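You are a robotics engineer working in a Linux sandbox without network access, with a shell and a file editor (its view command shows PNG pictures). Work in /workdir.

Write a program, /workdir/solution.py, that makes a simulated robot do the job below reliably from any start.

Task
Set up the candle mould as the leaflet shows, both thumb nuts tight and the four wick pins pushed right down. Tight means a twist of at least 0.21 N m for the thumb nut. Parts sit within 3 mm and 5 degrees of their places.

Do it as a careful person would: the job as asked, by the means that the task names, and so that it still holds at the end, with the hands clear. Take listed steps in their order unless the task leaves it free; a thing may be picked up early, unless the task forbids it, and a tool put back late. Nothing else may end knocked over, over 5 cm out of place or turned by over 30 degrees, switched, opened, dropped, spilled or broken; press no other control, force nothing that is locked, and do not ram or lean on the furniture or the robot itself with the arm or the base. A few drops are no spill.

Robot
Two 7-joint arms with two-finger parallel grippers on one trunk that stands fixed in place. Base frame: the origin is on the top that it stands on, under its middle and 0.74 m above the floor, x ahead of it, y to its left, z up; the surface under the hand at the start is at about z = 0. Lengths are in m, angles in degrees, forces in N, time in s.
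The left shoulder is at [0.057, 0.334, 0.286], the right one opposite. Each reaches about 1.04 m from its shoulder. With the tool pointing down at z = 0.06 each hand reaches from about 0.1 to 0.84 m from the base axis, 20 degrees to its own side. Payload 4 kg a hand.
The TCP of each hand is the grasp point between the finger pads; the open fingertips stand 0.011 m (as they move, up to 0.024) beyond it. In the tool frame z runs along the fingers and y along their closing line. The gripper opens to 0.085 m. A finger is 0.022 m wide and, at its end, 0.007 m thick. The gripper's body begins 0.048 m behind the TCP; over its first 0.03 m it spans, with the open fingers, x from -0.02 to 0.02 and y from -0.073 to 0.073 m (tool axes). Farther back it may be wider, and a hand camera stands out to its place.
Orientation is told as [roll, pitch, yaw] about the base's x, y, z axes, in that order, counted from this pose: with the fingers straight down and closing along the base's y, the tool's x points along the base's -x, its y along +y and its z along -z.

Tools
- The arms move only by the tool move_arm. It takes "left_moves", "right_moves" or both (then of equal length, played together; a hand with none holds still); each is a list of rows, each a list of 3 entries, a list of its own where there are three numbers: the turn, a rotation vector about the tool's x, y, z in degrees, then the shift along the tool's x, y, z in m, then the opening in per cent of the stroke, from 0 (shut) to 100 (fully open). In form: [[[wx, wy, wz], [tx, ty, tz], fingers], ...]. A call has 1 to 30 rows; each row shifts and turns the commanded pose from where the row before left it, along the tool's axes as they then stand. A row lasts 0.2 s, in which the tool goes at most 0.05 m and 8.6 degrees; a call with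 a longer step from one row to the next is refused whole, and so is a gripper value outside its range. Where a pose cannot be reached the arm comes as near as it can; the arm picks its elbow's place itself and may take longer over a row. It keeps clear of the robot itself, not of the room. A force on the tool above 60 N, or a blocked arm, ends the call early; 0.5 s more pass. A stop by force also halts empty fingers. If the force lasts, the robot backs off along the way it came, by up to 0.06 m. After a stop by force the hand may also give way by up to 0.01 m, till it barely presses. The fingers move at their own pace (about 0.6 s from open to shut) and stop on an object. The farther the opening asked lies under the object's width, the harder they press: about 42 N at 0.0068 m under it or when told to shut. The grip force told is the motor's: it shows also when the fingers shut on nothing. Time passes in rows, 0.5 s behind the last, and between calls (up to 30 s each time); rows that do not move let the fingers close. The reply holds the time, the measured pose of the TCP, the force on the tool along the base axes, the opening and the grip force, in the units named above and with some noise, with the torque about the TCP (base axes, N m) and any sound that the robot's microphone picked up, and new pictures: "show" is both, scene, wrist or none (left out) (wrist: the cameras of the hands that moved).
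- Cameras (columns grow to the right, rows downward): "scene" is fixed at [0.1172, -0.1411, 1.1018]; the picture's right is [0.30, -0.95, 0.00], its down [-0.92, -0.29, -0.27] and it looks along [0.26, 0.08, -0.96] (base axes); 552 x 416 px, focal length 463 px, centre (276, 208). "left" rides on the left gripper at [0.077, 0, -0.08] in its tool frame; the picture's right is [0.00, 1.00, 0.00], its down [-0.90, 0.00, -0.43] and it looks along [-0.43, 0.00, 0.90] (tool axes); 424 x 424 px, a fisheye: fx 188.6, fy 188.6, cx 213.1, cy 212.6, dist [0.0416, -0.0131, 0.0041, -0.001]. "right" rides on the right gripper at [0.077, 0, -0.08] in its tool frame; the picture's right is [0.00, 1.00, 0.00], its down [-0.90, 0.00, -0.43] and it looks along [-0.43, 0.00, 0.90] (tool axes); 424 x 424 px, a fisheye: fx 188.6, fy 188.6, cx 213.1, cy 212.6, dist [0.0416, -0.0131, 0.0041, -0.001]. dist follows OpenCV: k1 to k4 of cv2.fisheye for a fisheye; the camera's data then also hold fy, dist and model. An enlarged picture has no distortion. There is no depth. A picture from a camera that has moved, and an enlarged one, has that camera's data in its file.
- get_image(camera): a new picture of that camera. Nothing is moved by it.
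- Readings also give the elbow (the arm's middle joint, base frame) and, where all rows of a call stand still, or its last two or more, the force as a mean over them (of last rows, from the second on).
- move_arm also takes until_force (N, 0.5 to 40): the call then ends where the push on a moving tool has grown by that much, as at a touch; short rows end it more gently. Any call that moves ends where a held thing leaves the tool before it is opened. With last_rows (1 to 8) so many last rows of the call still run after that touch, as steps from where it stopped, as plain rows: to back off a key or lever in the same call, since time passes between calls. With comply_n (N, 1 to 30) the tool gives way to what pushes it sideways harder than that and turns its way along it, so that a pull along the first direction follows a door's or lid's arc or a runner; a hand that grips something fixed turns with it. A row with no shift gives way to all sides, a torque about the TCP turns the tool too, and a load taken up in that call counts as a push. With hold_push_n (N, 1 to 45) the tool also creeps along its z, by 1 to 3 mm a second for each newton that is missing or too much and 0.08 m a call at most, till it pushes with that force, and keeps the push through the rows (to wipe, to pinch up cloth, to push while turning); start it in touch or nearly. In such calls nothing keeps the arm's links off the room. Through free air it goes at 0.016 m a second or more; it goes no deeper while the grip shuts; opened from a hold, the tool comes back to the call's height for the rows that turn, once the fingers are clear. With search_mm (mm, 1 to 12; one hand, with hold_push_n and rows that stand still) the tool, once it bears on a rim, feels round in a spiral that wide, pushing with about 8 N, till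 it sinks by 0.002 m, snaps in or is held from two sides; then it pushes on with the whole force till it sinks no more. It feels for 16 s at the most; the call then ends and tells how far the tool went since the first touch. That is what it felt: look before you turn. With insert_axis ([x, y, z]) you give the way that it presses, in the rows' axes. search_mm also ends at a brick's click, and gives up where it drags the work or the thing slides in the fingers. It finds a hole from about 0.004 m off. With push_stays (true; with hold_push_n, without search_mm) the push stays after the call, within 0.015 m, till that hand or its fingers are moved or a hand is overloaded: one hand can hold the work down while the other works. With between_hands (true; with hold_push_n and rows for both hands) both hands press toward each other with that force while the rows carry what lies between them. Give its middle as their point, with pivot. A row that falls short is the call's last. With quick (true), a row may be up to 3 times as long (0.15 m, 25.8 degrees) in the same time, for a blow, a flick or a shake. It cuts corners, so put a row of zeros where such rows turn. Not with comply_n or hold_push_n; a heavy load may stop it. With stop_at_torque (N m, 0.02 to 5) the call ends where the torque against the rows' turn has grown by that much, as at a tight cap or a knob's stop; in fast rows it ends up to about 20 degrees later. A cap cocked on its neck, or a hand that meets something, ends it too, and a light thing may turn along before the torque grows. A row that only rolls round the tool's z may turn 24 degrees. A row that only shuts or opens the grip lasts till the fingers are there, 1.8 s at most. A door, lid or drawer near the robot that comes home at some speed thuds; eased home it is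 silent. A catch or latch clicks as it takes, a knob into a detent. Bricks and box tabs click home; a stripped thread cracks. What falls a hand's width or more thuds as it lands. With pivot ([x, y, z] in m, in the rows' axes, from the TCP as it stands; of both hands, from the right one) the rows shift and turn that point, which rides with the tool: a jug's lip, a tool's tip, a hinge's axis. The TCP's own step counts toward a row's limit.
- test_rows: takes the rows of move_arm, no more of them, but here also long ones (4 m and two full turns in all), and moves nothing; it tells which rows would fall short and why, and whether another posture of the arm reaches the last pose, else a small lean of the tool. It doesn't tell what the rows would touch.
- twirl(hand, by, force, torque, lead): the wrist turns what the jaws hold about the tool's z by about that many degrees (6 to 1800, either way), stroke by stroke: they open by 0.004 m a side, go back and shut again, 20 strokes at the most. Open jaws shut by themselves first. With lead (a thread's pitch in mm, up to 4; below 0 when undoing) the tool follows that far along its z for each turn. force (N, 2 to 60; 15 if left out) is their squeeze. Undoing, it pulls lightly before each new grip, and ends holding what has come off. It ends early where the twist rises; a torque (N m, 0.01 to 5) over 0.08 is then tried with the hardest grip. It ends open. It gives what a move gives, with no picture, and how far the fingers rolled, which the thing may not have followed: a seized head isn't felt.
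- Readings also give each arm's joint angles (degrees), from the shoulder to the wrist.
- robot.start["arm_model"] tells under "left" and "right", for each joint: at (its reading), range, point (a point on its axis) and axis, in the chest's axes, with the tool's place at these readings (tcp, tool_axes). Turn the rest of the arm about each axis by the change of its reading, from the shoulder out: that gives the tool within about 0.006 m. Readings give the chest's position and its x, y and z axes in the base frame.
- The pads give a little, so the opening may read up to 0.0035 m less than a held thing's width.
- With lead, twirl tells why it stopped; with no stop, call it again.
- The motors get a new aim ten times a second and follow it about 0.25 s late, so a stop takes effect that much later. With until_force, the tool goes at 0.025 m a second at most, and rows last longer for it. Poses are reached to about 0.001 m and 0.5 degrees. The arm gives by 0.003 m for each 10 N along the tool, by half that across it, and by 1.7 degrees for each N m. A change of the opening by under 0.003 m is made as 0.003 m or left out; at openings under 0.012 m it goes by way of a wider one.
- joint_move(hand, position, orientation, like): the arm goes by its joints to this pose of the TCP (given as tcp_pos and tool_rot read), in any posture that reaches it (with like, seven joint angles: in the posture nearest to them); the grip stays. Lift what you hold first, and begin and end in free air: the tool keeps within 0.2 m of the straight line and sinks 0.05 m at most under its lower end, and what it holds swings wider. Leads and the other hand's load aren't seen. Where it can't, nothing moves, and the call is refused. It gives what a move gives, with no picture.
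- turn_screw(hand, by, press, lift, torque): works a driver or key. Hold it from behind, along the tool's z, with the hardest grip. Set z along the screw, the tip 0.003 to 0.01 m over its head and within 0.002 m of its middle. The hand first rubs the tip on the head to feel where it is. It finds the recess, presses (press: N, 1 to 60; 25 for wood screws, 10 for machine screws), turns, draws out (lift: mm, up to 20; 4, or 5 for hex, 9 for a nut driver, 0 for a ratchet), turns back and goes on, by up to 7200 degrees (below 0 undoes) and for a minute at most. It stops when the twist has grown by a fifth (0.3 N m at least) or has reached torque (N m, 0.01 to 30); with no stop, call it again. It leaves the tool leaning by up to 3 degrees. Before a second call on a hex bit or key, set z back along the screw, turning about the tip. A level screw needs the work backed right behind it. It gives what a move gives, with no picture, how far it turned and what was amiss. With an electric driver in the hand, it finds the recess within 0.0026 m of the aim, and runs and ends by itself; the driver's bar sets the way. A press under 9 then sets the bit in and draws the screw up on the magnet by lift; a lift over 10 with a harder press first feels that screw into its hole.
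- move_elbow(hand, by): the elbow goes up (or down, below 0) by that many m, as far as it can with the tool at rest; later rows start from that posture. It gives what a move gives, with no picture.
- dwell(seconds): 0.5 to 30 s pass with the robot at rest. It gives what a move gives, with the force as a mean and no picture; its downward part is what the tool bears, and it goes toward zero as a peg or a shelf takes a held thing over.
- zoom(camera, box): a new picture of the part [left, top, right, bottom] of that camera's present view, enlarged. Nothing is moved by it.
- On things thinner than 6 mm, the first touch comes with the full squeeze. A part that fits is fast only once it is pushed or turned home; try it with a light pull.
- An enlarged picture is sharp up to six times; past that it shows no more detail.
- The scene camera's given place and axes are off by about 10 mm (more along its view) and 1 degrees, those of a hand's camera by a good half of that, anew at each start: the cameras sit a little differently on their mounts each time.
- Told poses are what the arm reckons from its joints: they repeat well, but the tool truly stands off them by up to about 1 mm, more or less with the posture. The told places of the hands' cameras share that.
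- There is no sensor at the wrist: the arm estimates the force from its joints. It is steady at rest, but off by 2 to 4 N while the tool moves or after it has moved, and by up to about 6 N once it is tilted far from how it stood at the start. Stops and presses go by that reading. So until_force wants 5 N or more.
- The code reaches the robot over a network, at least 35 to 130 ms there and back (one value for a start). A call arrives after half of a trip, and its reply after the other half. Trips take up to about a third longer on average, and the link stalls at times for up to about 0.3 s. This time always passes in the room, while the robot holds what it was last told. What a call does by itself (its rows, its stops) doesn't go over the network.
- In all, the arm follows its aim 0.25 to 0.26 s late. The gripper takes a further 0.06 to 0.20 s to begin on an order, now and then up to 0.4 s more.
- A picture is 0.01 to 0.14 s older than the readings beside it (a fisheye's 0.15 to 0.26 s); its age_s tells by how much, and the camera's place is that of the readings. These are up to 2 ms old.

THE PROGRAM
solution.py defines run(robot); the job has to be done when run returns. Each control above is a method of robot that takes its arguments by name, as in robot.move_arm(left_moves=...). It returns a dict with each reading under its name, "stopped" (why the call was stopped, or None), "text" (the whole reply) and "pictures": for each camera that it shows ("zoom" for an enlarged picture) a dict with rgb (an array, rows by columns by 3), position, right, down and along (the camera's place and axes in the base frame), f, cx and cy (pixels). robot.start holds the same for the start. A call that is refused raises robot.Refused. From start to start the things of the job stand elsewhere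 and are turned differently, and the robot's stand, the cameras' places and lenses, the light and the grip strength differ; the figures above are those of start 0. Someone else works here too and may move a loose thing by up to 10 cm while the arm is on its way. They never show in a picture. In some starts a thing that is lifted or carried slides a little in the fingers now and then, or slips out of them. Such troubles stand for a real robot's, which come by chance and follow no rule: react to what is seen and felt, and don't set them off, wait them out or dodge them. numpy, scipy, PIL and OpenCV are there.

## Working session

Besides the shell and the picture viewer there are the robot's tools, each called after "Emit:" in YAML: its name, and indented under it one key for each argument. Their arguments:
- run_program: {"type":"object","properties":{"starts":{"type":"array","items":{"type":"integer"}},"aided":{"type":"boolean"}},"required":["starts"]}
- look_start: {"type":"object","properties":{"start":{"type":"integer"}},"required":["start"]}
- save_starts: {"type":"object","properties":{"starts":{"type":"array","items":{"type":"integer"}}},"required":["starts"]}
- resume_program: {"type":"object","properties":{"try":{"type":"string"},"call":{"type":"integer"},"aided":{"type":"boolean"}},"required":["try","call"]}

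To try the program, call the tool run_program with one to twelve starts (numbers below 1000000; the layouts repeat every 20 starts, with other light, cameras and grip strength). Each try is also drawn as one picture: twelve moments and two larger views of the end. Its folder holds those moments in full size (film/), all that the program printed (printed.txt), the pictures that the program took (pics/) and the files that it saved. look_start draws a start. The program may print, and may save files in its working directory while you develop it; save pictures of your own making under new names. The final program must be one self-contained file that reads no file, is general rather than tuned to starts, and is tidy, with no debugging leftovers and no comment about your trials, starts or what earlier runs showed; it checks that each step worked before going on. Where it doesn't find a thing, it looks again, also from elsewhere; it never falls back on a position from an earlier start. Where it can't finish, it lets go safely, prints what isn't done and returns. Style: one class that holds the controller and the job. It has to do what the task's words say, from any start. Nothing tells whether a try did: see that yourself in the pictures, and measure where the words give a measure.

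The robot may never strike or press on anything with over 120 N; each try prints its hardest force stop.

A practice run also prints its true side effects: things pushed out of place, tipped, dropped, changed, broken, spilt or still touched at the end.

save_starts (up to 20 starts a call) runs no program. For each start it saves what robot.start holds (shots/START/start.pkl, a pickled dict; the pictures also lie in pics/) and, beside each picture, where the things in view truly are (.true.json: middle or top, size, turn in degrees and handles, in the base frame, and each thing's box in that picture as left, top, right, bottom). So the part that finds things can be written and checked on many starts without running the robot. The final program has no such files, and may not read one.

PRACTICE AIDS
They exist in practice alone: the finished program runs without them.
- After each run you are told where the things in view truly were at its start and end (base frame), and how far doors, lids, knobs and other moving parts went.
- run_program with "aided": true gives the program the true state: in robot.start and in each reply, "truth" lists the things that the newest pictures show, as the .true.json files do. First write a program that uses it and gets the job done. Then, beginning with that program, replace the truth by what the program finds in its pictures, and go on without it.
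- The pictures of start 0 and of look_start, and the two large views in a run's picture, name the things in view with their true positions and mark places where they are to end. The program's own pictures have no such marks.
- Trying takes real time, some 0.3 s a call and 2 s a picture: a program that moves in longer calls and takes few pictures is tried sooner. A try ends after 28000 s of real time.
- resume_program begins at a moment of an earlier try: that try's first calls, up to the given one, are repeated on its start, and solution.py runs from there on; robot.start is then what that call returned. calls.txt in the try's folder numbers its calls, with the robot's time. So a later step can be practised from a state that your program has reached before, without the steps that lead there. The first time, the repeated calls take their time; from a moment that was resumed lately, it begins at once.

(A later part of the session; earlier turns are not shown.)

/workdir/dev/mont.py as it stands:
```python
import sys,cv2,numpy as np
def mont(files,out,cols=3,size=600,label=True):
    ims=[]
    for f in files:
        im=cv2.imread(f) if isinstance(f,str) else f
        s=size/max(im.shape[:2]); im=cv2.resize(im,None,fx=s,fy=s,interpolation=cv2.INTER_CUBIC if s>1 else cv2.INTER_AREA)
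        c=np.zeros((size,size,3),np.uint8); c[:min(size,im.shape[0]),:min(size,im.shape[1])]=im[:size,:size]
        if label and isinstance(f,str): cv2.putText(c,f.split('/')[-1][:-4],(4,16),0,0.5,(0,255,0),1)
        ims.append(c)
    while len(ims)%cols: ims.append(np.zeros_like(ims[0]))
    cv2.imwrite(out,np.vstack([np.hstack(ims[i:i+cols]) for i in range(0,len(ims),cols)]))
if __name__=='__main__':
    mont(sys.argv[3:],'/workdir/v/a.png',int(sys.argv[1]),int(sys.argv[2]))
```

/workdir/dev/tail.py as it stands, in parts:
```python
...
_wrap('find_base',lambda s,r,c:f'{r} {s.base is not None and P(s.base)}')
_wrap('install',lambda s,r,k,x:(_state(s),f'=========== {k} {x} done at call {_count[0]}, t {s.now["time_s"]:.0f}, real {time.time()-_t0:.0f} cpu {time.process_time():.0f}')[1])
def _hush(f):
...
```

```bash
cd /workdir && for s in 136 138; do echo "== $s"; grep -E "^!!|REFUSED|SEEK|identify|Traceback|=====|DROPPED|TRUTH|choose|suspects" runs/019_start$s/log.txt | grep -vE "^!! (take|install|aim|persist)" | cut -c1-230 | uniq | sed 's/RuntimeError//; s/===========//; s/done at call//'; done
```

```text
== 136
  suspects 3s tube True [230 270] [368 310] [490 292] [240  96] [240  44] [240  -6] [ 488 -262]
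    identify tube #79 at [240.  96.  90.] floor 24 cpu 3 None
    identify tube #83 at [240.  44.  90.] floor 24 cpu 3 None
    identify tube #87 at [240.  -6.  90.] floor 24 cpu 2 None
  suspects 4s tube True [230 270] [368 310] [490 292] [240  96] [240  44] [240  -6] [ 488 -262]
    identify tube #106 at [ 488. -262.   90.] floor 0 cpu 6 None
  choose 2s left cost 5.4 pick 0.0 put 5.0 w33 tilt 0 plug at [161.3  34.4   0. ] lean 0
!! fetch:  the plug is not where it was
  SEEK plug [162.3  34.3  12.6]
    identify plug #132 at [162.3  34.3  12. ] floor 0 cpu 13 None
  suspects 1s plug False [156  96] [176 188] [270 358] [620 280] [156 102] [ 470 -358] [ 486 -236] [620 276]
    identify plug #164 at [156.  96.  18.] floor 0 cpu 4 [158.   97.2  12.6] lean 0 askew False m0.91 n291
  choose 1s left cost 5.2 pick 0.0 put 5.0 w33 tilt 0 plug at [158.   97.2  -0.4] lean 0
DROPPED plug [237.   26.9 246.4]
TRUTH [('silicone plug', [0.271, 0.364, 0.013], [0.0, 0.026]), ('silicone plug', [0.634, 0.285, 0.013], [0.0, 0.026]), ('silicone plug', [0.08, 0.038, 0.013], [0.0, 0.026]), ('silicone plug', [0.177, 0.193, 0.013], [0.0, 0.026])]
  SEEK plug [237.   26.9 246.4]
    identify plug #184 at [237.   26.9  12. ] floor 24 cpu 6 None
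  suspects 1s plug False [176 190] [270 358] [620 280] [78 42] [ 472 -358] [ 488 -238] [620 274]
    identify plug #217 at [78. 42.  0.] floor 0 cpu 7 [80.3 37.8 12.6] lean 0 askew False m0.93 n319
  choose 2s right cost 6.8 pick 0.0 put 5.0 w33 tilt 0 plug at [177.2 192.6   0. ] lean 0
  install 5s  plug -90  251, t 453, real 835 cpu 131
  choose 8s left cost 11.2 pick 0.0 put 0.0 w40 tilt -15 plug at [631.9 284.4   0. ] lean 0 SPOT [541.7 393.5] lean 0
  choose 2s left cost 0.4 pick 0.0 put 0.0 w33 tilt 0 plug at [541.8 393.1   0. ] lean 0
DROPPED plug [456.1 133.7 240.1]
TRUTH [('silicone plug', [0.271, 0.364, 0.013], [0.0, 0.026]), ('silicone plug', [0.492, 0.142, 0.019], [-0.012, 0.05]), ('silicone plug', [0.08, 0.038, 0.013], [0.0, 0.026]), ('silicone plug', [0.354, -0.02, 0.025], [0.012, 0.038
  SEEK plug [456.1 133.7 240.1]
    identify plug #294 at [456.1 133.7  12. ] floor 22 cpu 10 [482.7 139.1  20.3] lean 95 askew True m0.78 n100
  choose 17s left cost 8.9 pick 0.0 put 0.0 w40 tilt -15 plug at [270. 362.   0.] lean 0 SPOT [381.7 393.1] lean 0
  choose 1s left cost 0.4 pick 0.0 put 0.0 w33 tilt 0 plug at [382.2 393.6   0. ] lean 0
  install 22s  plug -30  343, t 663, real 1206 cpu 176
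  choose 13s right cost 12.7 pick 2.5 put 0.0 w40 tilt -15 plug at [80.3 37.8 -0.4] lean 0 SPOT [142.9 -47.6] lean 0
  choose 2s right cost 0.4 pick 0.0 put 0.0 w33 tilt 0 plug at [143.6 -47.    0. ] lean 0
  install 20s  plug 30  398, t 777, real 1399 cpu 195
  choose 6s right cost 5.7 pick 0.0 put 0.0 w20 tilt 0 bar at [462.4  53.   11.7] lean 0 SPOT [182.6  72.5] lean 0
  choose 15s left cost 47.8 pick 18.0 put 0.0 w40 tilt -45 plug at [495.2 142.3  21.5] lean 95 SPOT [501.7 393.4] lean 0
!! fetch:  the plug is not where it was
  SEEK plug [482.7 139.1  20.3]
    identify plug #433 at [482.7 139.1  12. ] floor 0 cpu 9 [491.7 141.8  18.8] lean 112 askew False m0.81 n104
  choose 92s left cost 43.7 pick 0.0 put 0.0 w40 tilt 60 plug at [480.1 138.4  23.6] lean 112 SPOT [501.7 393.4] lean 90
  choose 18s left cost 32.8 pick 0.0 put 2.0 w40 tilt 60 plug at [502.5 393.3  20. ] lean 90 SPOT [381.5 473.1] lean 0
  choose 1s left cost 12.6 pick 0.0 put 12.0 w33 tilt 0 plug at [381.3 472.8   0. ] lean 0
  install 116s  plug 90  503, t 1064, real 1991 cpu 345
  choose 2s right cost 0.8 pick 0.0 put 0.0 w40 tilt 0 tube at [230.5 270.    0. ] lean 0
  install 5s  tube -90  558, t 1193, real 2242 cpu 380
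  choose 2s left cost 1.5 pick 0.0 put 0.0 w40 tilt 0 tube at [367.  309.7   0. ] lean 0
DROPPED tube [388.9 254.6 285.5]
TRUTH [('mould tube', [0.436, 0.331, 0.02], [-0.004, 0.044]), ('mould tube', [0.068, 0.222, 0.045], [0.0, 0.09]), ('mould tube', [0.355, -0.021, 0.071], [0.026, 0.116]), ('mould tube', [0.492, 0.293, 0.045], [0.0, 0.09])]
  SEEK tube [388.9 254.6 285.5]
    identify tube #579 at [388.9 254.6  12. ] floor 0 cpu 6 None
  suspects 2s tube False [492 292] [-76 783] [-73 703] [441 325] [473  33] [741 332]
    identify tube #604 at [-76. 783.   0.] floor 0 cpu 5 None
    identify tube #609 at [-73.  703.3   0. ] floor 0 cpu 5 None
    identify tube #614 at [441.  325.3   0. ] floor 0 cpu 7 None
  suspects 2s tube False [ 68 222] [490 292] [360 -30] [-177  413] [-122 1066] [-76 783] [-73 703] [442 325] [471  34] [ 740 -338]
    identify tube #630 at [-177.3  412.7    0. ] floor 0 cpu 5 None
    identify tube #635 at [-121.7 1066.2    0. ] floor 0 cpu 5 None
    identify tube #640 at [471.4  34.1   0. ] floor 0 cpu 6 None
  suspects 3s tube False [ 68 222] [490 292] [360 -30] [-177  413] [-131  882] [-122 1066] [ 195 1049] [345 838] [346 992] [374 866]
    identify tube #655 at [-130.9  882.2    0. ] floor 0 cpu 7 None
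    identify tube #659 at [ 195.1 1048.6    0. ] floor 0 cpu 6 None
    identify tube #663 at [344.7 838.2   0. ] floor 0 cpu 6 None
  suspects 4s tube False [ 68 222] [492 292] [360 -30] [-131  882] [442 326] [472 787] [472  35] [ 740 -338] [741 303]
    identify tube #677 at [472. 787.   0.] floor 0 cpu 5 None
!! go_over:  no hand can get over a place
  suspects 5s tube True [ 68 222] [492 292] [360 -30] [-195  885] [-131  882] [-96 771] [-88 816] [437 317] [472 787] [472  35]
    identify tube #695 at [-195.1  884.6    0. ] floor 0 cpu 5 None
    identify tube #699 at [-96.1 771.    0. ] floor 0 cpu 5 None
    identify tube #703 at [-88.  815.5   0. ] floor 0 cpu 5 None
  suspects 5s tube True [490 292] [372 -24] [228  74] [230 126] [228  22] [228 -30] [-131  882] [-96 771] [-89 815] [437 317]
    identify tube #720 at [372. -24.  90.] floor 116 cpu 3 None
    identify tube #724 at [228.  74.  90.] floor 24 cpu 3 None
    identify tube #728 at [230. 126.  90.] floor 24 cpu 3 None
  suspects 5s tube True [492 292] [372 -24] [228  74] [230 126] [228  22] [228 -30] [ 488 -260] [536 -10] [-131  882] [-97 771]
    identify tube #742 at [228.  22.  90.] floor 24 cpu 3 None
    identify tube #746 at [228. -30.  90.] floor 24 cpu 3 None
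    identify tube #750 at [ 488. -260.   90.] floor 0 cpu 5 None
  suspects 5s tube True [492 292] [372 -24] [228  74] [230 126] [228  22] [228 -30] [-131  885] [-97 771] [  97 1049] [437 317]
    identify tube #767 at [  97.1 1049.1    0. ] floor 0 cpu 5 None
    identify tube #773 at [ 480.4 -233.3    0. ] floor 0 cpu 3 None
    identify tube #777 at [ 595.9 -637.8    0. ] floor 0 cpu 5 [ 572.3 -642.3   34.8] lean 91 askew True m0.66 n113
  choose 1s left cost 1.5 pick 0.0 put 0.0 w40 tilt 0 tube at [491.5 292.8   0. ] lean 0
  install 4s  tube -30  812, t 1704, real 3152 cpu 558
  choose 1s right cost 5.1 pick 0.0 put 0.0 w40 tilt -15 tube at [ 67.7 221.9   0. ] lean 0
  install 4s  tube 30  846, t 1763, real 3270 cpu 562
  choose 15s right cost 19.9 pick 1.0 put 0.0 w40 tilt 60 tube at [ 572.4 -687.3   35.2] lean 91 SPOT [ 543.9 -446.5] lean 0
!! fetch:  the tube is not where it was
  SEEK tube [ 572.3 -642.3   34.8]
    identify tube #855 at [ 572.3 -642.3   12. ] floor 0 cpu 3 None
  suspects 1s tube False [ 412 -201] [414 -77] [413 -14] [474  32] [ 661 -553] [ 703 -717] [ 741 -381] [ 792 -674]
    identify tube #879 at [ 412.  -201.3    0. ] floor 0 cpu 3 None
    identify tube #883 at [414. -77.   0.] floor 0 cpu 3 None
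    identify tube #887 at [412.8 -14.1   0. ] floor 0 cpu 3 None
  suspects 1s tube False [413 -14] [ 429 -763] [473  33] [ 536 -516] [ 609 -588] [ 636 -802] [ 742 -370]
    identify tube #901 at [ 429.2 -762.5    0. ] floor 0 cpu 3 None
    identify tube #906 at [472.6  32.7   0. ] floor 0 cpu 3 None
    identify tube #910 at [ 536. -516.    0.] floor 0 cpu 3 None
  suspects 2s tube False [413 -14] [444 297] [ 429 -763] [472  33] [ 636 -802]
    identify tube #927 at [443.9 297.2   0. ] floor 0 cpu 3 None
    identify tube #933 at [ 635.5 -801.6    0. ] floor 0 cpu 3 None
  suspects 2s tube False [362 104] [364  40] [368 -22] [232  80] [232  28] [449 330] [413 -17] [ 429 -763] [472  33] [ 636 -802]
    identify tube #948 at [232.  80.  90.] floor 24 cpu 2 None
    identify tube #952 at [232.  28.  90.] floor 24 cpu 2 None
    identify tube #959 at [449.5 329.7   0. ] floor 0 cpu 3 None
  suspects 4s tube True [362 104] [364  40] [368 -22] [232  80] [232  28] [232 -22] [ 502 -116] [ 454 -256] [445 327] [ 429 -763]
    identify tube #973 at [232. -22.  90.] floor 24 cpu 3 None
    identify tube #977 at [ 502. -116.   90.] floor 0 cpu 4 None
    identify tube #984 at [ 454. -256.   90.] floor 0 cpu 4 [ 436.5 -282.1   24.5] lean 93 askew True m0.64 n89
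!! choose:  no tube can be reached
== 138
  choose 2s left cost 5.6 pick 0.0 put 5.0 w33 tilt 0 plug at [340. 386.   0.] lean 0
  install 4s  plug -90  94, t 134, real 339 cpu 41
  choose 2s left cost 0.3 pick 0.0 put 0.0 w33 tilt 0 plug at [157.2   8.6   0. ] lean 0
DROPPED plug [254.3  -1.8 239.6]
TRUTH [('silicone plug', [0.151, 0.284, 0.013], [0.0, 0.026]), ('silicone plug', [0.357, -0.033, 0.025], [0.012, 0.038]), ('silicone plug', [0.146, -0.004, 0.019], [-0.012, 0.05]), ('silicone plug', [0.533, 0.364, 0.013], [0.0, 0.
  SEEK plug [254.3  -1.8 239.6]
    identify plug #114 at [254.3  -1.8  12. ] floor 23 cpu 8 None
  suspects 2s plug False [148  -6] [152 280] [356 -34] [152   0] [524 346] [ 624 -594] [ 698 -566]
    identify plug #142 at [148.  -6.  18.] floor 0 cpu 6 [146.1  -4.   18.7] lean 112 askew False m0.91 n116
  choose 1s left cost 1.5 pick 0.0 put 0.0 w33 tilt 0 plug at [528. 364.   0.] lean 0
  install 3s  plug -30  175, t 275, real 591 cpu 66
  choose 7s right cost 11.4 pick 0.0 put 1.0 w40 tilt -15 plug at [150.7 284.2   0. ] lean 0 SPOT [353.6 319.7] lean 0
  choose 1s left cost 1.4 pick 0.0 put 0.0 w33 tilt 0 plug at [354.1 320.8   0. ] lean 0
  install 13s  plug 30  231, t 402, real 815 cpu 79
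  choose 89s left cost 31.4 pick 0.0 put 0.0 w40 tilt 60 plug at [153.5 -13.5  23.6] lean 112 SPOT [ 155.  -120.9] lean 90
  choose 16s right cost 23.0 pick 0.0 put 0.0 w40 tilt 45 plug at [ 155.2 -120.7   20. ] lean 90 SPOT [154.1 159.1] lean 0
  choose 1s right cost 5.4 pick 0.0 put 5.0 w33 tilt 0 plug at [154.5 159.1   0. ] lean 0
  install 112s  plug 90  304, t 594, real 1241 cpu 190
  choose 2s left cost 1.5 pick 0.0 put 0.0 w40 tilt 0 tube at [412.4 429.7   0. ] lean 0
  install 6s  tube -90  337, t 655, real 1355 cpu 199
  choose 2s left cost 0.6 pick 0.0 put 0.0 w40 tilt 0 tube at [466.1 347.8   0. ] lean 0
  install 5s  tube -30  367, t 701, real 1446 cpu 205
  choose 2s right cost 4.8 pick 0.0 put 0.0 w40 tilt 15 tube at [254.1 337.5   0. ] lean 0
  install 6s  tube 30  402, t 762, real 1569 cpu 211
  choose 2s left cost 7.5 pick 0.0 put 0.0 w40 tilt -30 tube at [160.8 411.1   0. ] lean 0
  install 7s  tube 90  441, t 824, real 1704 cpu 218
  choose 0s left cost 2.8 pick 1.5 put 1.0 w54 tilt 0 plate at [254.6 100.7   8.4] lean 1
  install 4s  plate 0  474, t 867, real 1815 cpu 222
  choose 1s left cost 3.1 pick 2.5 put 0.0 w20 tilt 0 spacer at [ 371.7 -212.5    0. ] lean 0
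DROPPED spacer [ 374.1 -154.7  228.8]
TRUTH [('spacer', [0.538, -0.179, 0.01], [0.0, 0.02])]
  SEEK spacer [ 374.1 -154.7  228.8]
    identify spacer #492 at [ 374.1 -154.7   12. ] floor 0 cpu 3 None
  suspects 2s spacer False [ 536 -178] [ 310 -310] [230 168] [ 308 -304] [ 642 -582] [ 722 -516] [ 750 -758] [ 832 -730] [ 848 -722]
    identify spacer #520 at [ 310. -310.   20.] floor 0 cpu 2 [ 310.4 -310.4   10. ] lean 0 askew False m0.88 n90
  choose 2s right cost 2.1 pick 1.0 put 0.0 w20 tilt 0 spacer at [ 536.8 -178.7    0. ] lean 0
  install 5s  spacer -137.5  547, t 987, real 2030 cpu 239
  choose 2s right cost 4.3 pick 0.0 put 0.0 w20 tilt -15 spacer at [ 310.4 -310.4   -0. ] lean 0
  install 5s  spacer 137.5  574, t 1035, real 2157 cpu 244
  choose 1s right cost 0.4 pick 0.0 put 0.0 w20 tilt 0 bar at [474.1 100.2  12. ] lean 0
  install 4s  bar 0  607, t 1076, real 2259 cpu 248
  choose 2s right cost 0.4 pick 0.0 put 0.0 w30 tilt 0 nut at [ 248.8 -146.1    0. ] lean 0
DROPPED nut [ 297.3 -111.5  229.3]
TRUTH []
  SEEK nut [ 297.3 -111.5  229.3]
    identify nut #625 at [ 297.3 -111.5   12. ] floor 0 cpu 4 [ 274.8 -126.9    7.9] lean 0 askew False m0.90 n111
  choose 2s right cost 0.3 pick 0.0 put 0.0 w30 tilt 0 nut at [ 274.8 -126.9   -0.1] lean 0
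  install 5s  nut -137.5  653, t 1175, real 2623 cpu 260
  choose 1s right cost 4.6 pick 3.5 put 0.0 w30 tilt 0 nut at [ 353.8 -158.8    0. ] lean 0
  install 4s  nut 137.5  680, t 1240, real 2865 cpu 264
  choose 3s right cost 0.4 pick 0.0 put 0.0 w14 tilt 0 pin at [ 441.1 -141.4    6. ] lean 0
  install 6s  pin -90  717, t 1295, real 3157 cpu 270
  choose 2s right cost 0.3 pick 0.0 put 0.0 w14 tilt 0 pin at [ 441.7 -180.1    6. ] lean 0
DROPPED pin [ 435.5 -122.8  363.1]
TRUTH [('wick pin', [0.357, -0.032, 0.097], [0.019, 0.174]), ('wick pin', [0.416, -0.069, 0.041], [0.017, 0.064]), ('wick pin', [0.441, -0.22, 0.084], [0.006, 0.161]), ('wick pin', [0.441, -0.259, 0.084], [0.006, 0.161]), ('pin gu
  SEEK pin [ 435.5 -122.8  363.1]
    identify pin #735 at [ 435.5 -122.8   12. ] floor 0 cpu 8 None
  suspects 1s pin False [ 442 -258] [ 441 -180] [ 442 -297] [ 442 -219] [ 444 -222] [354  88] [352 148] [ 442 -258] [356 -32] [356  28]
    identify pin #759 at [ 441.4 -179.9  151.5] floor 0 cpu 7 None
    identify pin #763 at [ 442.  -297.1  151.5] floor 0 cpu 5 None
    identify pin #767 at [530. 106. 154.] floor 2 cpu 5 None
  suspects 1s pin False [ 442 -258] [ 441 -180] [ 442 -297] [ 442 -219] [ 442 -260] [ 442 -222] [452 -64] [356 -32] [354  88] [352 148]
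    identify pin #781 at [452. -64. 154.] floor 0 cpu 5 None
    identify pin #785 at [452.  20. 154.] floor 0 cpu 5 None
    identify pin #789 at [268. 144.   0.] floor 0 cpu 6 None
  suspects 2s pin False [ 442 -258] [ 441 -180] [ 442 -297] [ 442 -219] [446 118] [ 442 -260] [ 442 -222] [452 -64] [356 -32] [354  88]
    identify pin #803 at [446. 118. 154.] floor 0 cpu 6 None
    identify pin #807 at [406.  22.   0.] floor 0 cpu 6 None
    identify pin #811 at [482. 144.   0.] floor 0 cpu 7 None
  suspects 2s pin False [ 442 -258] [ 441 -180] [ 442 -297] [ 442 -219] [446 118] [ 442 -260] [ 442 -222] [452 -64] [356 -32] [482 152]
    identify pin #828 at [408. -42.   0.] floor 0 cpu 6 None
    identify pin #836 at [ 470. -258.    0.] floor 0 cpu 7 None
    identify pin #840 at [ 470. -204.    0.] floor 0 cpu 7 None
  suspects 3s pin True [ 442 -258] [ 441 -180] [ 442 -297] [ 442 -219] [446 118] [ 442 -260] [ 442 -222] [452 -64] [364 206] [356 -32]
    identify pin #854 at [364. 206. 154.] floor 124 cpu 3 None
    identify pin #858 at [408.  -2.   0.] floor 0 cpu 8 [391.6  -7.6  14.4] lean 85 askew True m0.72 n108
  choose 2s right cost 0.6 pick 0.0 put 0.0 w14 tilt 0 pin at [ 441.9 -258.1    6. ] lean 0
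  install 5s  pin -30  895, t 1627, real 3896 cpu 391
  choose 1s right cost 0.4 pick 0.0 put 0.0 w14 tilt 0 pin at [ 441.5 -218.9    6. ] lean 0
  install 4s  pin 30  932, t 1680, real 4147 cpu 396
!! choose:  no pin can be reached
```

```bash
cd /workdir && for s in 146 149; do echo "== $s"; grep -E "^!!|REFUSED|SEEK|identify|Traceback|=====|DROPPED|choose" runs/019_start$s/log.txt | grep -vE "^!! (take|install|aim|persist)" | grep -v "cpu [0-9]* None" | grep -vE "choose [0-9]s .* cost [0-7]\.[0-9] pick" | cut -c1-200 | uniq | sed 's/RuntimeError//; s/===========//; s/done at call//'; done; grep -n -B4 "left the tool" runs/019_start139/log.txt | cut -c1-250
```

```text
== 146
!! fetch:  the plug is not where it was
  SEEK plug [560.5 425.7  12.8]
    identify plug #109 at [574. 486.  18.] floor 0 cpu 6 [577.9 487.4  12.7] lean 0 askew False m0.87 n280
  install 4s  plug -90  139, t 202, real 449 cpu 73
  choose 1s right cost 12.1 pick 10.0 put 0.0 w33 tilt 0 plug at [113.1 229.4   0. ] lean 0
      REFUSED joint_move it found no way there; nothing moved
!! travel:  the right arm refuses the way
!! fetch:  the right arm refuses the way
  choose 11s right cost 9.3 pick 0.0 put 0.0 w40 tilt 15 plug at [272. 340.   0.] lean 0 SPOT [140.2 120.7] lean 0
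  install 15s  plug -30  200, t 331, real 683 cpu 91
  choose 13s right cost 10.2 pick 1.0 put 0.0 w40 tilt -15 plug at [113.1 229.4   0. ] lean 0 SPOT [140.2 120.7] lean 0
  install 18s  plug 30  249, t 432, real 881 cpu 110
  choose 10s left cost 9.7 pick 0.0 put 0.0 w40 tilt -15 tube at [223.6 406.2   0. ] lean 0 SPOT [140.2 120.7] lean 0
DROPPED tube [255.8 352.2 286.6]
  SEEK tube [255.8 352.2 286.6]
    identify tube #300 at [157.6 289.9   0. ] floor 0 cpu 6 [142.5 290.3  19.9] lean 90 askew False m0.73 n161
  choose 12s left cost 18.0 pick 1.0 put 0.0 w40 tilt -30 plug at [145.2 381.1   0. ] lean 0 SPOT [457. 444.] lean 0
  install 17s  plug 90  349, t 650, real 1268 cpu 166
  install 6s  tube -90  381, t 698, real 1361 cpu 174
  install 5s  tube -30  411, t 742, real 1456 cpu 180
  install 5s  tube 30  443, t 789, real 1555 cpu 185
  choose 2s left cost 9.1 pick 2.0 put 0.0 w40 tilt -30 tube at [109.6 259.6  19.9] lean 90
!! fetch:  the tube is not where it was
  SEEK tube [142.5 290.3  19.9]
    identify tube #452 at [142.5 290.3  12. ] floor 0 cpu 2 [142.8 290.1  20. ] lean 90 askew False m0.83 n142
  choose 2s left cost 10.2 pick 2.0 put 0.0 w40 tilt -30 tube at [109.9 259.4  20. ] lean 90
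  install 9s  tube 90  491, t 889, real 1744 cpu 201
  install 4s  plate 0  529, t 934, real 1876 cpu 205
  install 4s  spacer -137.5  556, t 973, real 1961 cpu 209
DROPPED spacer [ 259.8 -294.4  230. ]
  SEEK spacer [ 259.8 -294.4  230. ]
    identify spacer #574 at [ 259.8 -294.4   12. ] floor 0 cpu 2 [ 231.5 -319.8   10. ] lean 0 askew False m0.85 n101
  install 5s  spacer 137.5  610, t 1061, real 2221 cpu 220
  install 4s  bar 0  646, t 1102, real 2327 cpu 225
  install 6s  nut -137.5  687, t 1177, real 2655 cpu 230
  choose 11s left cost 10.8 pick 1.0 put 0.0 w30 tilt -15 nut at [372.1 -63.1   0. ] lean 0 SPOT [221.   41.6] lean 0
DROPPED nut [320.4 -34.  227. ]
  SEEK nut [320.4 -34.  227. ]
    identify nut #705 at [320.4 -34.   12. ] floor 0 cpu 3 [344.2 -48.7   7.9] lean 0 askew False m0.88 n107
  choose 13s left cost 12.8 pick 1.0 put 0.0 w30 tilt -30 nut at [344.2 -48.7  -0.1] lean 0 SPOT [262.3 -78. ] lean 0
  install 19s  nut 137.5  799, t 1392, real 3399 cpu 266
  install 4s  pin -90  835, t 1445, real 3641 cpu 270
!! lower:  the pin sticks above its seat
== 149
DROPPED plug [428.4 487.3 238.2]
  SEEK plug [428.4 487.3 238.2]
    identify plug #115 at [464. 522.  18.] floor 0 cpu 6 [464.2 521.3  12.8] lean 180 askew False m1.00 n94
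  install 4s  plug -90  145, t 225, real 491 cpu 73
DROPPED plug [359.2 526.8 238.4]
  SEEK plug [359.2 526.8 238.4]
    identify plug #187 at [294. 566.  18.] floor 0 cpu 6 [294.2 570.6  12.7] lean 0 askew False m0.91 n282
  install 4s  plug -30  217, t 346, real 723 cpu 98
  choose 28s right cost 16.3 pick 2.5 put 0.0 w40 tilt 30 plug at [171.6 418.8   0. ] lean 0 SPOT [353.1  85.9] lean 0
  install 35s  plug 30  276, t 494, real 1003 cpu 133
  choose 52s left cost 10.5 pick 0.0 put 0.0 w20 tilt -10 bar at [473.9 348.9  12.3] lean 0 SPOT [232.6 165.1] lean 0
  choose 46s left cost 6.2 pick 0.0 put 0.0 w40 tilt 0 tube at [562.8 645.3   0. ] lean 0 SPOT [469.  686.7] lean 0
  choose 50s left cost 5.7 pick 0.0 put 0.0 w40 tilt 0 tube at [470.2 687.4   0. ] lean 0 SPOT [309.2 645.6] lean 0
  choose 56s left cost 32.3 pick 3.0 put 0.0 w40 tilt 60 plug at [464.2 521.3  25.8] lean 180 SPOT [508.7 727. ] lean 90
  choose 15s left cost 27.6 pick 0.0 put 0.0 w40 tilt -45 plug at [509.3 727.8  20. ] lean 90 SPOT [388.1 806.2] lean 0
  choose 1s left cost 12.6 pick 0.0 put 12.0 w33 tilt 0 plug at [388.1 807.1   0. ] lean 0
  install 228s  plug 90  408, t 878, real 1837 cpu 361
  install 5s  tube -90  438, t 924, real 1937 cpu 368
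  install 5s  tube -30  468, t 969, real 2038 cpu 373
  install 5s  tube 30  500, t 1016, real 2145 cpu 378
  install 4s  tube 90  531, t 1061, real 2236 cpu 382
  install 5s  plate 0  576, t 1121, real 2429 cpu 387
  install 4s  spacer -137.5  604, t 1164, real 2561 cpu 392
  choose 3s left cost 12.6 pick 6.0 put 0.0 w20 tilt -30 spacer at [273.9 444.4   0. ] lean 0
  install 7s  spacer 137.5  637, t 1212, real 2675 cpu 399
  install 4s  bar 0  670, t 1256, real 2795 cpu 403
  install 5s  nut -137.5  709, t 1330, real 3104 cpu 408
  choose 12s right cost 9.1 pick 1.0 put 0.0 w30 tilt 0 nut at [265.6 227.4   0. ] lean 0 SPOT [272.8 125.3] lean 0
  install 16s  nut 137.5  779, t 1492, real 3614 cpu 424
DROPPED pin [427.3 164.3 362.2]
  SEEK pin [427.3 164.3 362.2]
  install 5s  pin -90  1092, t 2178, real 4923 cpu 695
  install 4s  pin -30  1129, t 2229, real 5188 cpu 699
  install 4s  pin 30  1163, t 2279, real 5438 cpu 703
  SEEK pin [366.7 338.9  -0.1]
    identify pin #1297 at [428. 278.   0.] floor 0 cpu 8 [430.9 285.3   7.2] lean 88 askew False m0.62 n101
!! choose:  no pin can be reached
178-    fit locate spacer #217 [-0.  -0.1 -0.4][ 0. -0. -0.] m0.95 n153
179-      #218 t386 move_ l until=9 [ 263.7 -114.7   30.2] [-0.1 14.7 79.9] F[ 0.   0.7 -0.5] T[-1  7 -5] w32.0 g0 
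180-      #219 t387 move_ l  [ 263.7 -114.8   30.4] [-0.1 14.8 79.9] F[ 0.1  0.7 -0.2] T[-3  7 -5] w19.6 g30 
181-      #220 t388 move_ l  [ 263.4 -114.1   49.9] [-0.1 14.8 79.9] F[ 1.5 -0.7 -2.8] T[  2  20 -13] w19.6 g29 
182:      #221 t390 move_ l  [ 264.2 -115.   231.2] [-0.2 14.7 79.9] F[0.5 0.  0.1] T[  1  10 -11] w0.0 g23 stopped in row 7 (left hand): the held thing left the tool heard: thud
--
268-      #299 t542 move_ l until=9 [  9.3 100.4  84.3] [ -0.1   0.  -70.1] F[-0.6  0.7 -0.6] T[  6 -19   0] w52.4 g0 
269-      #300 t544 move_ l  [  9.3 100.4  84.4] [ -0.1   0.  -69.6] F[-0.4  0.9 -0.3] T[ 1 10  5] w39.2 g29 
270-      #301 t545 move_ l  [  9.7 100.  103.6] [ -0.1   0.  -69.6] F[-1.   0.9 -1.4] T[-10 -22 -18] w39.2 g29 
271-      #302 t547 move_ l  [  8.2 100.3 286.2] [  0.    0.  -69.6] F[-0.4  0.5 -2.7] T[ 9 -2  1] w39.2 g29 
272:      #303 t550 joint l  [ 87.9 178.3 427.3] [ -0.4  -0.1 -39.7] F[-0.4  1.1 -2. ] T[-9 -7  3] w0.0 g23 stopped (left hand): the held thing left the tool heard: thud, thud
--
339-    fit locate tube #381 [-0.2  0.1 -0.1][ 0. -0. -0.] m0.84 n238
340-      #382 t708 move_ r until=9 [300.  245.1  31.7] [ 13.9 -44.1   8. ] F[-1.2  1.9 -0.7] T[-9 13 -4] w52.4 g0 
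341-      #383 t709 move_ r  [299.8 245.3  31.8] [ 14.  -44.1   7.4] F[-1.8  1.2 -1. ] T[  2 -21   3] w39.6 g28 
342-      #384 t710 move_ r  [299.5 245.5  51. ] [ 13.9 -43.9   7.4] F[-0.1  1.9 -3.8] T[ -2  -1 -13] w39.6 g29 
343:      #385 t712 move_ r  [299.9 244.4 187. ] [ 14.1 -44.2   7.5] F[-0.9  3.  -1. ] T[-28   0 -11] w0.0 g22 stopped in row 6 (right hand): the held thing left the tool
```

```bash
cd /workdir && for f in runs/01[2-9]*/log.txt; do python - "$f" <<'EOF'
import sys,re
f=sys.argv[1]; n=0; held=False; ev=[]; t0=0; tot=0
for l in open(f):
    m=re.match(r'\s+#(\d+) t(\d+) (\w+) (\w) .* w(\S+) g(\d+)(.*)',l)
    if m:
        w,g,t=float(m[5]),int(m[6]),int(m[2])
        if 'left the tool' in m[7]: ev.append(f'carry{n}(w{lw:.0f},+{t-t0}s,t{t})')
        h=g>12 and w>5
        if h and not held: n+=1; t0=t
        if held and not h: tot+=t-t0
        held=h; lw=w
print(f[5:17],n,ev,end=' | ' if not ev else '\n')
EOF
done; echo; grep -E "^!!|lost|LOST" runs/018_start139/log.txt | head -8 | cut -c1-200; python dev/stats.py 'runs/019*' | tail -32
```

```text
012_start100 0 [] | 012_start101 0 [] | 012_start113 0 [] | 013_start100 5 ['carry5(w32,+5s,t321)']
013_start101 8 [] | 013_start113 12 [] | 014_start113 9 [] | 015_start113 1 [] | 016_start106 7 [] | 016_start110 9 [] | 016_start111 9 [] | 016_start118 15 [] | 017_start120 19 [] | 017_start121 19 [] | 017_start122 0 [] | 017_start123 22 [] | 017_start124 16 [] | 017_start125 19 [] | 017_start126 5 ['carry2(w39,+7s,t417)']
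017_start127 0 [] | 017_start128 9 [] | 017_start129 0 [] | 017_start130 0 [] | 017_start131 18 [] | 018_start132 3 [] | 018_start133 5 ['carry3(w33,+5s,t215)', 'carry5(w32,+11s,t392)']
018_start134 19 [] | 018_start135 2 ['carry2(w32,+6s,t168)']
018_start136 8 ['carry8(w86,+692s,t2648)']
018_start138 2 [] | 018_start139 9 [] | 018_start146 11 [] | 018_start149 3 [] | 019_start132 19 [] | 019_start133 0 [] | 019_start135 0 [] | 019_start136 18 [] | 019_start137 19 [] | 019_start138 24 [] | 019_start139 14 ['carry5(w20,+3s,t390)', 'carry8(w39,+6s,t550)', 'carry10(w40,+3s,t712)']
019_start146 23 [] | 019_start149 27 [] | 
!! fetch: Trouble there is no free way for the left arm
!! take: Trouble there is no free way for the left arm
!! install: Trouble there is no free way for the left arm
!! go_over: Trouble there is no free way for the left arm
!! go_over: Trouble there is no free way for the left arm
!! go_over: Trouble there is no free way for the left arm
!! go_over: Trouble there is no free way for the left arm
!! go_over: Trouble no hand can get over a place
('look_in_hand', 'nut') 65 m [0.84 0.91 0.96] n [103. 131.] mean [-0.2 -0.   0.2 -0.  -0.5 -0. ] sd [0.4 0.  0.4 0.1 0.5 0. ]
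('look_in_hand', 'pin') 135 m [0.55 0.59 0.66] n [ 36. 108.] mean [-0.  -0.   0.  -0.   0.1  0. ] sd [0.4 0.  0.4 0.2 0.8 0. ]
('look_in_hand', 'plate') 30 m [0.66 0.68 0.81] n [220. 251.] mean [ 0.   0.   0.1 -0.  -0.2 -0. ] sd [0.2 0.  0.6 0.1 0.9 0.1]
('look_in_hand', 'plug') 127 m [0.74 0.81 0.86] n [ 98. 225.] mean [-0.  -0.   0.   0.   0.1 -0. ] sd [0.2 0.  0.2 0.1 0.3 0. ]
('look_in_hand', 'spacer') 49 m [0.69 0.81 0.84] n [ 65. 112.] mean [-0. -0.  0. -0.  0.  0.] sd [0.2 0.  0.2 0.1 0.3 0. ]
('look_in_hand', 'tube') 111 m [0.3  0.82 0.89] n [ 63. 179.] mean [-0.1 -0.   0.  -0.   0.   0. ] sd [0.2 0.  0.2 0.2 0.4 0. ]
plug {1: 28} height [-1.2  -0.93 -0.6  -0.17  0.  ]
tube {1: 27} height [-1.4  -0.98 -0.6  -0.02  0.1 ]
plate {1: 4, 2: 2} height [-0.4  -0.2   0.25  0.6   0.7 ]
spacer {1: 11} height [-1.3 -0.4  0.1  0.2  0.5]
bar {1: 5} height [-0.3  -0.1   0.4   0.58  0.7 ]
nut {1: 6, 3: 2, 7: 1, 2: 1} height [5.9  5.9  6.1  6.31 6.4 ]
pin {1: 24, 3: 1} height [-3.7  -3.52 -0.9   0.48  0.6 ]
('_start132', 'plate', '351', [0.4, 0.0, -0.0, 0.0, -4.7, 0.0])
('_start132', 'pin', '634', [-3.2, -0.0, 2.8, -0.0, -0.7, 0.0])
('_start132', 'pin', '668', [-3.4, 0.0, 3.0, -0.0, -0.7, 0.0])
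('_start132', 'pin', '668', [-3.4, 0.0, 3.0, -0.0, -0.6, 0.0])
('_start132', 'pin', '702', [-2.9, 0.0, 2.7, 0.3, -0.2, -0.0])
('_start132', 'pin', '739', [-4.4, 0.1, 4.4, 0.0, 6.0, -0.0])
('_start132', 'pin', '739', [-4.3, 0.1, 4.3, -0.0, 6.7, -0.0])
('_start137', 'tube', '371', [3.6, 0.0, 3.4, -0.0, -1.3, 0.0])
('_start137', 'pin', '765', [-1.7, 0.0, 1.7, -0.1, 7.9, 0.0])
('_start138', 'pin', '707', [-3.9, -0.1, 4.5, -0.0, 9.3, -0.0])
('_start138', 'pin', '885', [-3.5, -0.1, 3.4, 0.1, 0.0, 0.0])
('_start138', 'pin', '885', [-4.4, -0.1, 4.6, -0.0, 9.1, -0.0])
('_start138', 'pin', '922', [-4.4, -0.1, 4.4, 0.1, 7.9, -0.0])
('_start149', 'pin', '1070', [-2.1, 0.1, 2.0, -0.7, 7.2, -0.0])
('_start149', 'pin', '1082', [-3.5, -0.0, 3.5, -0.1, 8.9, -0.0])
('_start149', 'pin', '1082', [-5.0, 0.1, 4.9, 0.0, 7.9, -0.0])
('_start149', 'pin', '1119', [-5.3, 0.1, 5.7, 0.0, 7.6, 0.0])
('_start149', 'pin', '1153', [-2.9, 0.1, 3.4, 0.1, 6.3, 0.0])
('_start149', 'pin', '1153', [-4.9, 0.1, 5.2, 0.0, 4.1, 0.0])
```

```bash
cd /workdir && awk '/pin -90 done/{f=1} f' runs/019_start146/log.txt | cut -c1-210 | sed -n 12,75p
```

```text
      #847 t1470 move_ r until=9 [ 443.3 -257.6  168.1] [  -0.1    0.  -110. ] F[ 0.6 -0.4  0.8] T[ 6 24  5] w26.1 g0 
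      #848 t1472 move_ r  [ 443.3 -257.6  168.2] [  -0.1    0.  -110. ] F[ 0.6 -0.4  0.9] T[ 7 25  6] w13.9 g44 
      #849 t1472 move_ r  [ 443.4 -257.7  189.3] [  -0.1    0.1 -110. ] F[-0.1  1.5  0.6] T[  9  15 -10] w13.9 g43 
      #850 t1474 move_ r  [ 442.5 -257.8  361.6] [  -0.1    0.  -110. ] F[ 1.  -0.1 -0.8] T[23 34  5] w13.9 g44 
      #851 t1477 joint r  [352.4 108.2 362.7] [  -0.1   -0.2 -102.8] F[-0.9  0.  -0.3] T[18  1  6] w13.9 g44 
    fit look_in_hand pin #853 [-0.8  0.1  0.9][ 0.9  1.6 -0. ] m0.69 n113
    fit look_in_hand pin #853 [-0.8  0.1  0.9][ 0.9  1.6 -0. ] m0.70 n108
    fit look_in_hand pin #853 [-0.8  0.1  0.9][ 0.9  1.6 -0. ] m0.70 n108
    fit locate_base base #854 [ 0.9 -0.4 -0.3][ 0. -0. -0.] m0.72 n876
      #856 t1482 move_ r until=9 [352.9 110.2 324.8] [   1.2   -1.2 -102.3] F[-0.3  1.5  0.1] T[-2 17  8] w13.9 g44 
    fit look_in_hand pin #857 [-0.4 -0.   0.5][-0.   1.4  0. ] m0.77 n126
      #858 t1484 move_ r until=9 [353.3 110.9 320.1] [   1.    -3.4 -102.7] F[ 1.1  0.7 -0.6] T[ 2 35 -4] w13.9 g44 
      #859 t1485 move_ r until=9 [352.8 111.6 320.3] [   0.7   -3.  -102.7] F[ 0.4  0.1 -0.1] T[15 26 -7] w13.9 g44 
      #860 t1486 move_ r until=9 [354.  110.9 320.1] [   0.7   -3.  -102.7] F[-0.1  0.7 -0.1] T[-3 17 -7] w13.9 g44 
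  line_up 0s pin [  0.2  -0.1 137.8]
      #861 t1488 move_ r until=7 [353.2 111.7 315.8] [   0.8   -2.9 -102.7] F[-1.1  0.4  6.4] T[-1 10 -8] w13.9 g44 
      #862 t1489 move_ r until=11 [353.  112.7 315.9] [   1.    -2.8 -102.6] F[-0.8  0.3 13.3] T[ 6 27  1] w13.9 g44 
    fit look_in_hand pin #863 [-0.6 -0.   0.7][-0.2  0.7  0. ] m0.70 n113
    fit look_in_hand pin #863 [ 0.1 -0.   0. ][-0.2 -1.8  0. ] m0.74 n118
    fit look_in_hand pin #863 [-0.4 -0.   0.5][-0.2 -0.3  0. ] m0.74 n103
      #864 t1490 move_ r  [353.8 111.1 315.7] [   0.9   -2.9 -102.6] F[0.  1.9 1.7] T[ 4 18  9] w13.9 g44 
      #865 t1492 move_ r until=9 [354.  116.7 325.1] [   0.8   -4.  -102.6] F[0.  0.4 0.3] T[25 16 -3] w13.9 g44 
    fit look_in_hand pin #866 [-0.2 -0.1  0.2][-0.2  0.2  0. ] m0.75 n124
      #867 t1493 move_ r until=9 [354.1 116.9 321.5] [   0.8   -4.  -102.6] F[ 0.3 -0.8 -1.1] T[27 14  1] w13.9 g44 
      #868 t1494 move_ r until=9 [355.  116.8 320.9] [   0.2   -3.8 -102.6] F[ 0.3  0.5 -0.4] T[ -5  25 -19] w13.9 g44 
  line_up 0s pin [ -0.3   0.4 137.7]
      #869 t1496 move_ r until=7 [354.7 116.8 315.7] [   0.2   -3.8 -102.6] F[-0.2 -0.9  6. ] T[ 20   2 -10] w13.9 g43 
      #870 t1497 move_ r until=11 [354.1 118.3 315.4] [   0.5   -4.  -102.6] F[-0.3 -0.6 11.3] T[ 22  10 -11] w13.9 g44 
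    fit look_in_hand pin #871 [-0.3 -0.   0.3][-0.1  0.4  0. ] m0.72 n119
    fit look_in_hand pin #871 [-0.2  0.   0.2][-0.1  0.3  0. ] m0.72 n116
    fit look_in_hand pin #871 [-0.2  0.   0.2][-0.1  0.4  0. ] m0.70 n97
      #872 t1498 move_ r  [354.2 117.1 317.7] [   0.8   -4.  -102.6] F[-0.2 -0.5  0.4] T[31  9 -8] w13.9 g44 
      #873 t1500 move_ r until=9 [352.2 108.4 326.1] [   0.4   -4.2 -102.6] F[-0.6  0.1 -0.8] T[17 16  5] w13.9 g44 
    fit look_in_hand pin #874 [-0.1  0.  -0. ][-0.   0.2 -0. ] m0.67 n110
    fit look_in_hand pin #874 [-0.7  0.   0.4][-0.1  2.1  0. ] m0.70 n108
    fit look_in_hand pin #874 [-0.1  0.   0. ][-0.   0.2 -0. ] m0.67 n102
      #875 t1501 move_ r until=9 [352.1 107.7 322. ] [   0.6   -4.6 -102.6] F[-0.6 -0.3  0.4] T[36 16 -3] w13.9 g44 
  line_up 0s pin [ -0.1  -0.3 138.6]
      #876 t1503 move_ r until=7 [353.5 107.1 315.2] [   0.2   -4.9 -102.6] F[-0.1  0.3  4.6] T[ 8 29  4] w13.9 g43 
      #877 t1504 move_ r until=11 [352.6 108.3 315.2] [   0.6   -4.4 -103.1] F[0.  1.9 9.2] T[-13  27  -7] w13.9 g43 
    fit look_in_hand pin #878 [-0.6 -0.   0.6][-0.1  0.8  0. ] m0.70 n114
    fit look_in_hand pin #878 [-0.5 -0.   0.5][-0.1  0.7  0. ] m0.71 n110
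    fit look_in_hand pin #878 [-0.5 -0.   0.5][-0.1  0.8  0. ] m0.70 n95
  engage 1s pin nudge [ 5.1 -0.1  0. ][-0. -0.  0.] at [  1.    2.3 131.2]
      #879 t1506 move_ r until=7 [352.5 108.5 314.9] [   0.7   -4.1 -103.1] F[0.1 0.1 0.8] T[11 14 -6] w13.9 g44 stopped in row 3 (right hand): TOUCH
    fit look_in_hand pin #880 [-0.5 -0.1  0.7][-0.  -0.3  0. ] m0.70 n116
    fit look_in_hand pin #880 [-0.5 -0.1  0.7][-0.  -0.3  0. ] m0.71 n111
    fit look_in_hand pin #880 [-0.4 -0.1  0.6][-0.  -0.3  0. ] m0.72 n102
      #881 t1508 move_ r until=12 [352.8 108.8 314.3] [   0.4   -4.  -103.1] F[ 0.2 -0.1 -0.3] T[17  7  0] w13.9 g44 stopped in row 4 (right hand): TOUCH
    fit look_in_hand pin #882 [-0.1 -0.   0.2][-0.3 -0.5  0. ] m0.68 n111
    fit look_in_hand pin #882 [-0.1 -0.   0.3][-0.3 -0.5  0. ] m0.69 n107
    fit look_in_hand pin #882 [-0.1 -0.   0.2][-0.2 -0.6  0. ] m0.69 n94
      #883 t1510 move_ r  [352.7 108.3 314.1] [   0.4   -4.6 -103.1] F[-1.1  1.4  3.6] T[ -2 -11   8] w13.9 g44 
      #884 t1512 move_ r until=12 [352.5 108.8 313.6] [   0.2   -4.8 -103.1] F[-1.1  0.6  0.4] T[ 1 16 -6] w13.9 g44 stopped in row 4 (right hand): TOUCH
    fit look_in_hand pin #885 [-0.1 -0.1  0.5][-0.1 -1.3  0. ] m0.70 n114
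    fit look_in_hand pin #885 [-0.1 -0.1  0.5][-0.1 -1.3  0. ] m0.68 n103
    fit look_in_hand pin #885 [-0.1 -0.1  0.5][-0.1 -1.3  0. ] m0.72 n93
      #886 t1514 move_ r  [352.5 108.6 313.5] [   0.3   -4.6 -103.1] F[-0.5  0.6  5.1] T[14 10 -5] w13.9 g44 
      #887 t1516 move_ r until=12 [353.3 108.3 312.8] [   0.3   -4.7 -103.1] F[ 0.  -0.4  0.9] T[17 26  5] w13.9 g44 stopped in row 4 (right hand): TOUCH
    fit look_in_hand pin #888 [-0.3 -0.   0.4][-0.1 -0.8  0. ] m0.68 n110
    fit look_in_hand pin #888 [-0.3 -0.   0.4][-0.1 -0.8  0. ] m0.70 n106
    fit look_in_hand pin #888 [-0.2 -0.   0.4][-0.1 -0.9  0. ] m0.69 n94
      #889 t1518 move_ r until=14 [354. 113. 329.] [  -0.2   -2.6 -102.5] F[-0.2  0.3 -0.4] T[9 2 4] w13.9 g43 
!! lower: RuntimeError the pin sticks above its seat
```

```bash
cd /workdir && python dev/mont.py 3 640 runs/019_start146/f08{53,57,63,78}.jpg runs/019_start132/f0{623,634}.jpg; ls runs/019_start132/f062* runs/019_start146/f085*
```

```text
runs/019_start132/f0621.jpg
runs/019_start132/f0621.pkl
runs/019_start132/f0622.jpg
runs/019_start132/f0625.jpg
runs/019_start132/f0625.pkl
runs/019_start146/f0853.jpg
runs/019_start146/f0853.pkl
runs/019_start146/f0854.jpg
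runs/019_start146/f0857.jpg[ WARN:0@0.083] global loadsave.cpp:275 findDecoder imread_('runs/019_start132/f0623.jpg'): can't open/read file: check file path/integrity
Traceback (most recent call last):
  File "/workdir/dev/mont.py", line 13, in <module>
    mont(sys.argv[3:],'/workdir/v/a.png',int(sys.argv[1]),int(sys.argv[2]))
    ~~~~^^^^^^^^^^^^^^^^^^^^^^^^^^^^^^^^^^^^^^^^^^^^^^^^^^^^^^^^^^^^^^^^^^^
  File "/workdir/dev/mont.py", line 6, in mont
    s=size/max(im.shape[:2]); im=cv2.resize(im,None,fx=s,fy=s,interpolation=cv2.INTER_CUBIC if s>1 else cv2.INTER_AREA)
               ^^^^^^^^
AttributeError: 'NoneType' object has no attribute 'shape'
```

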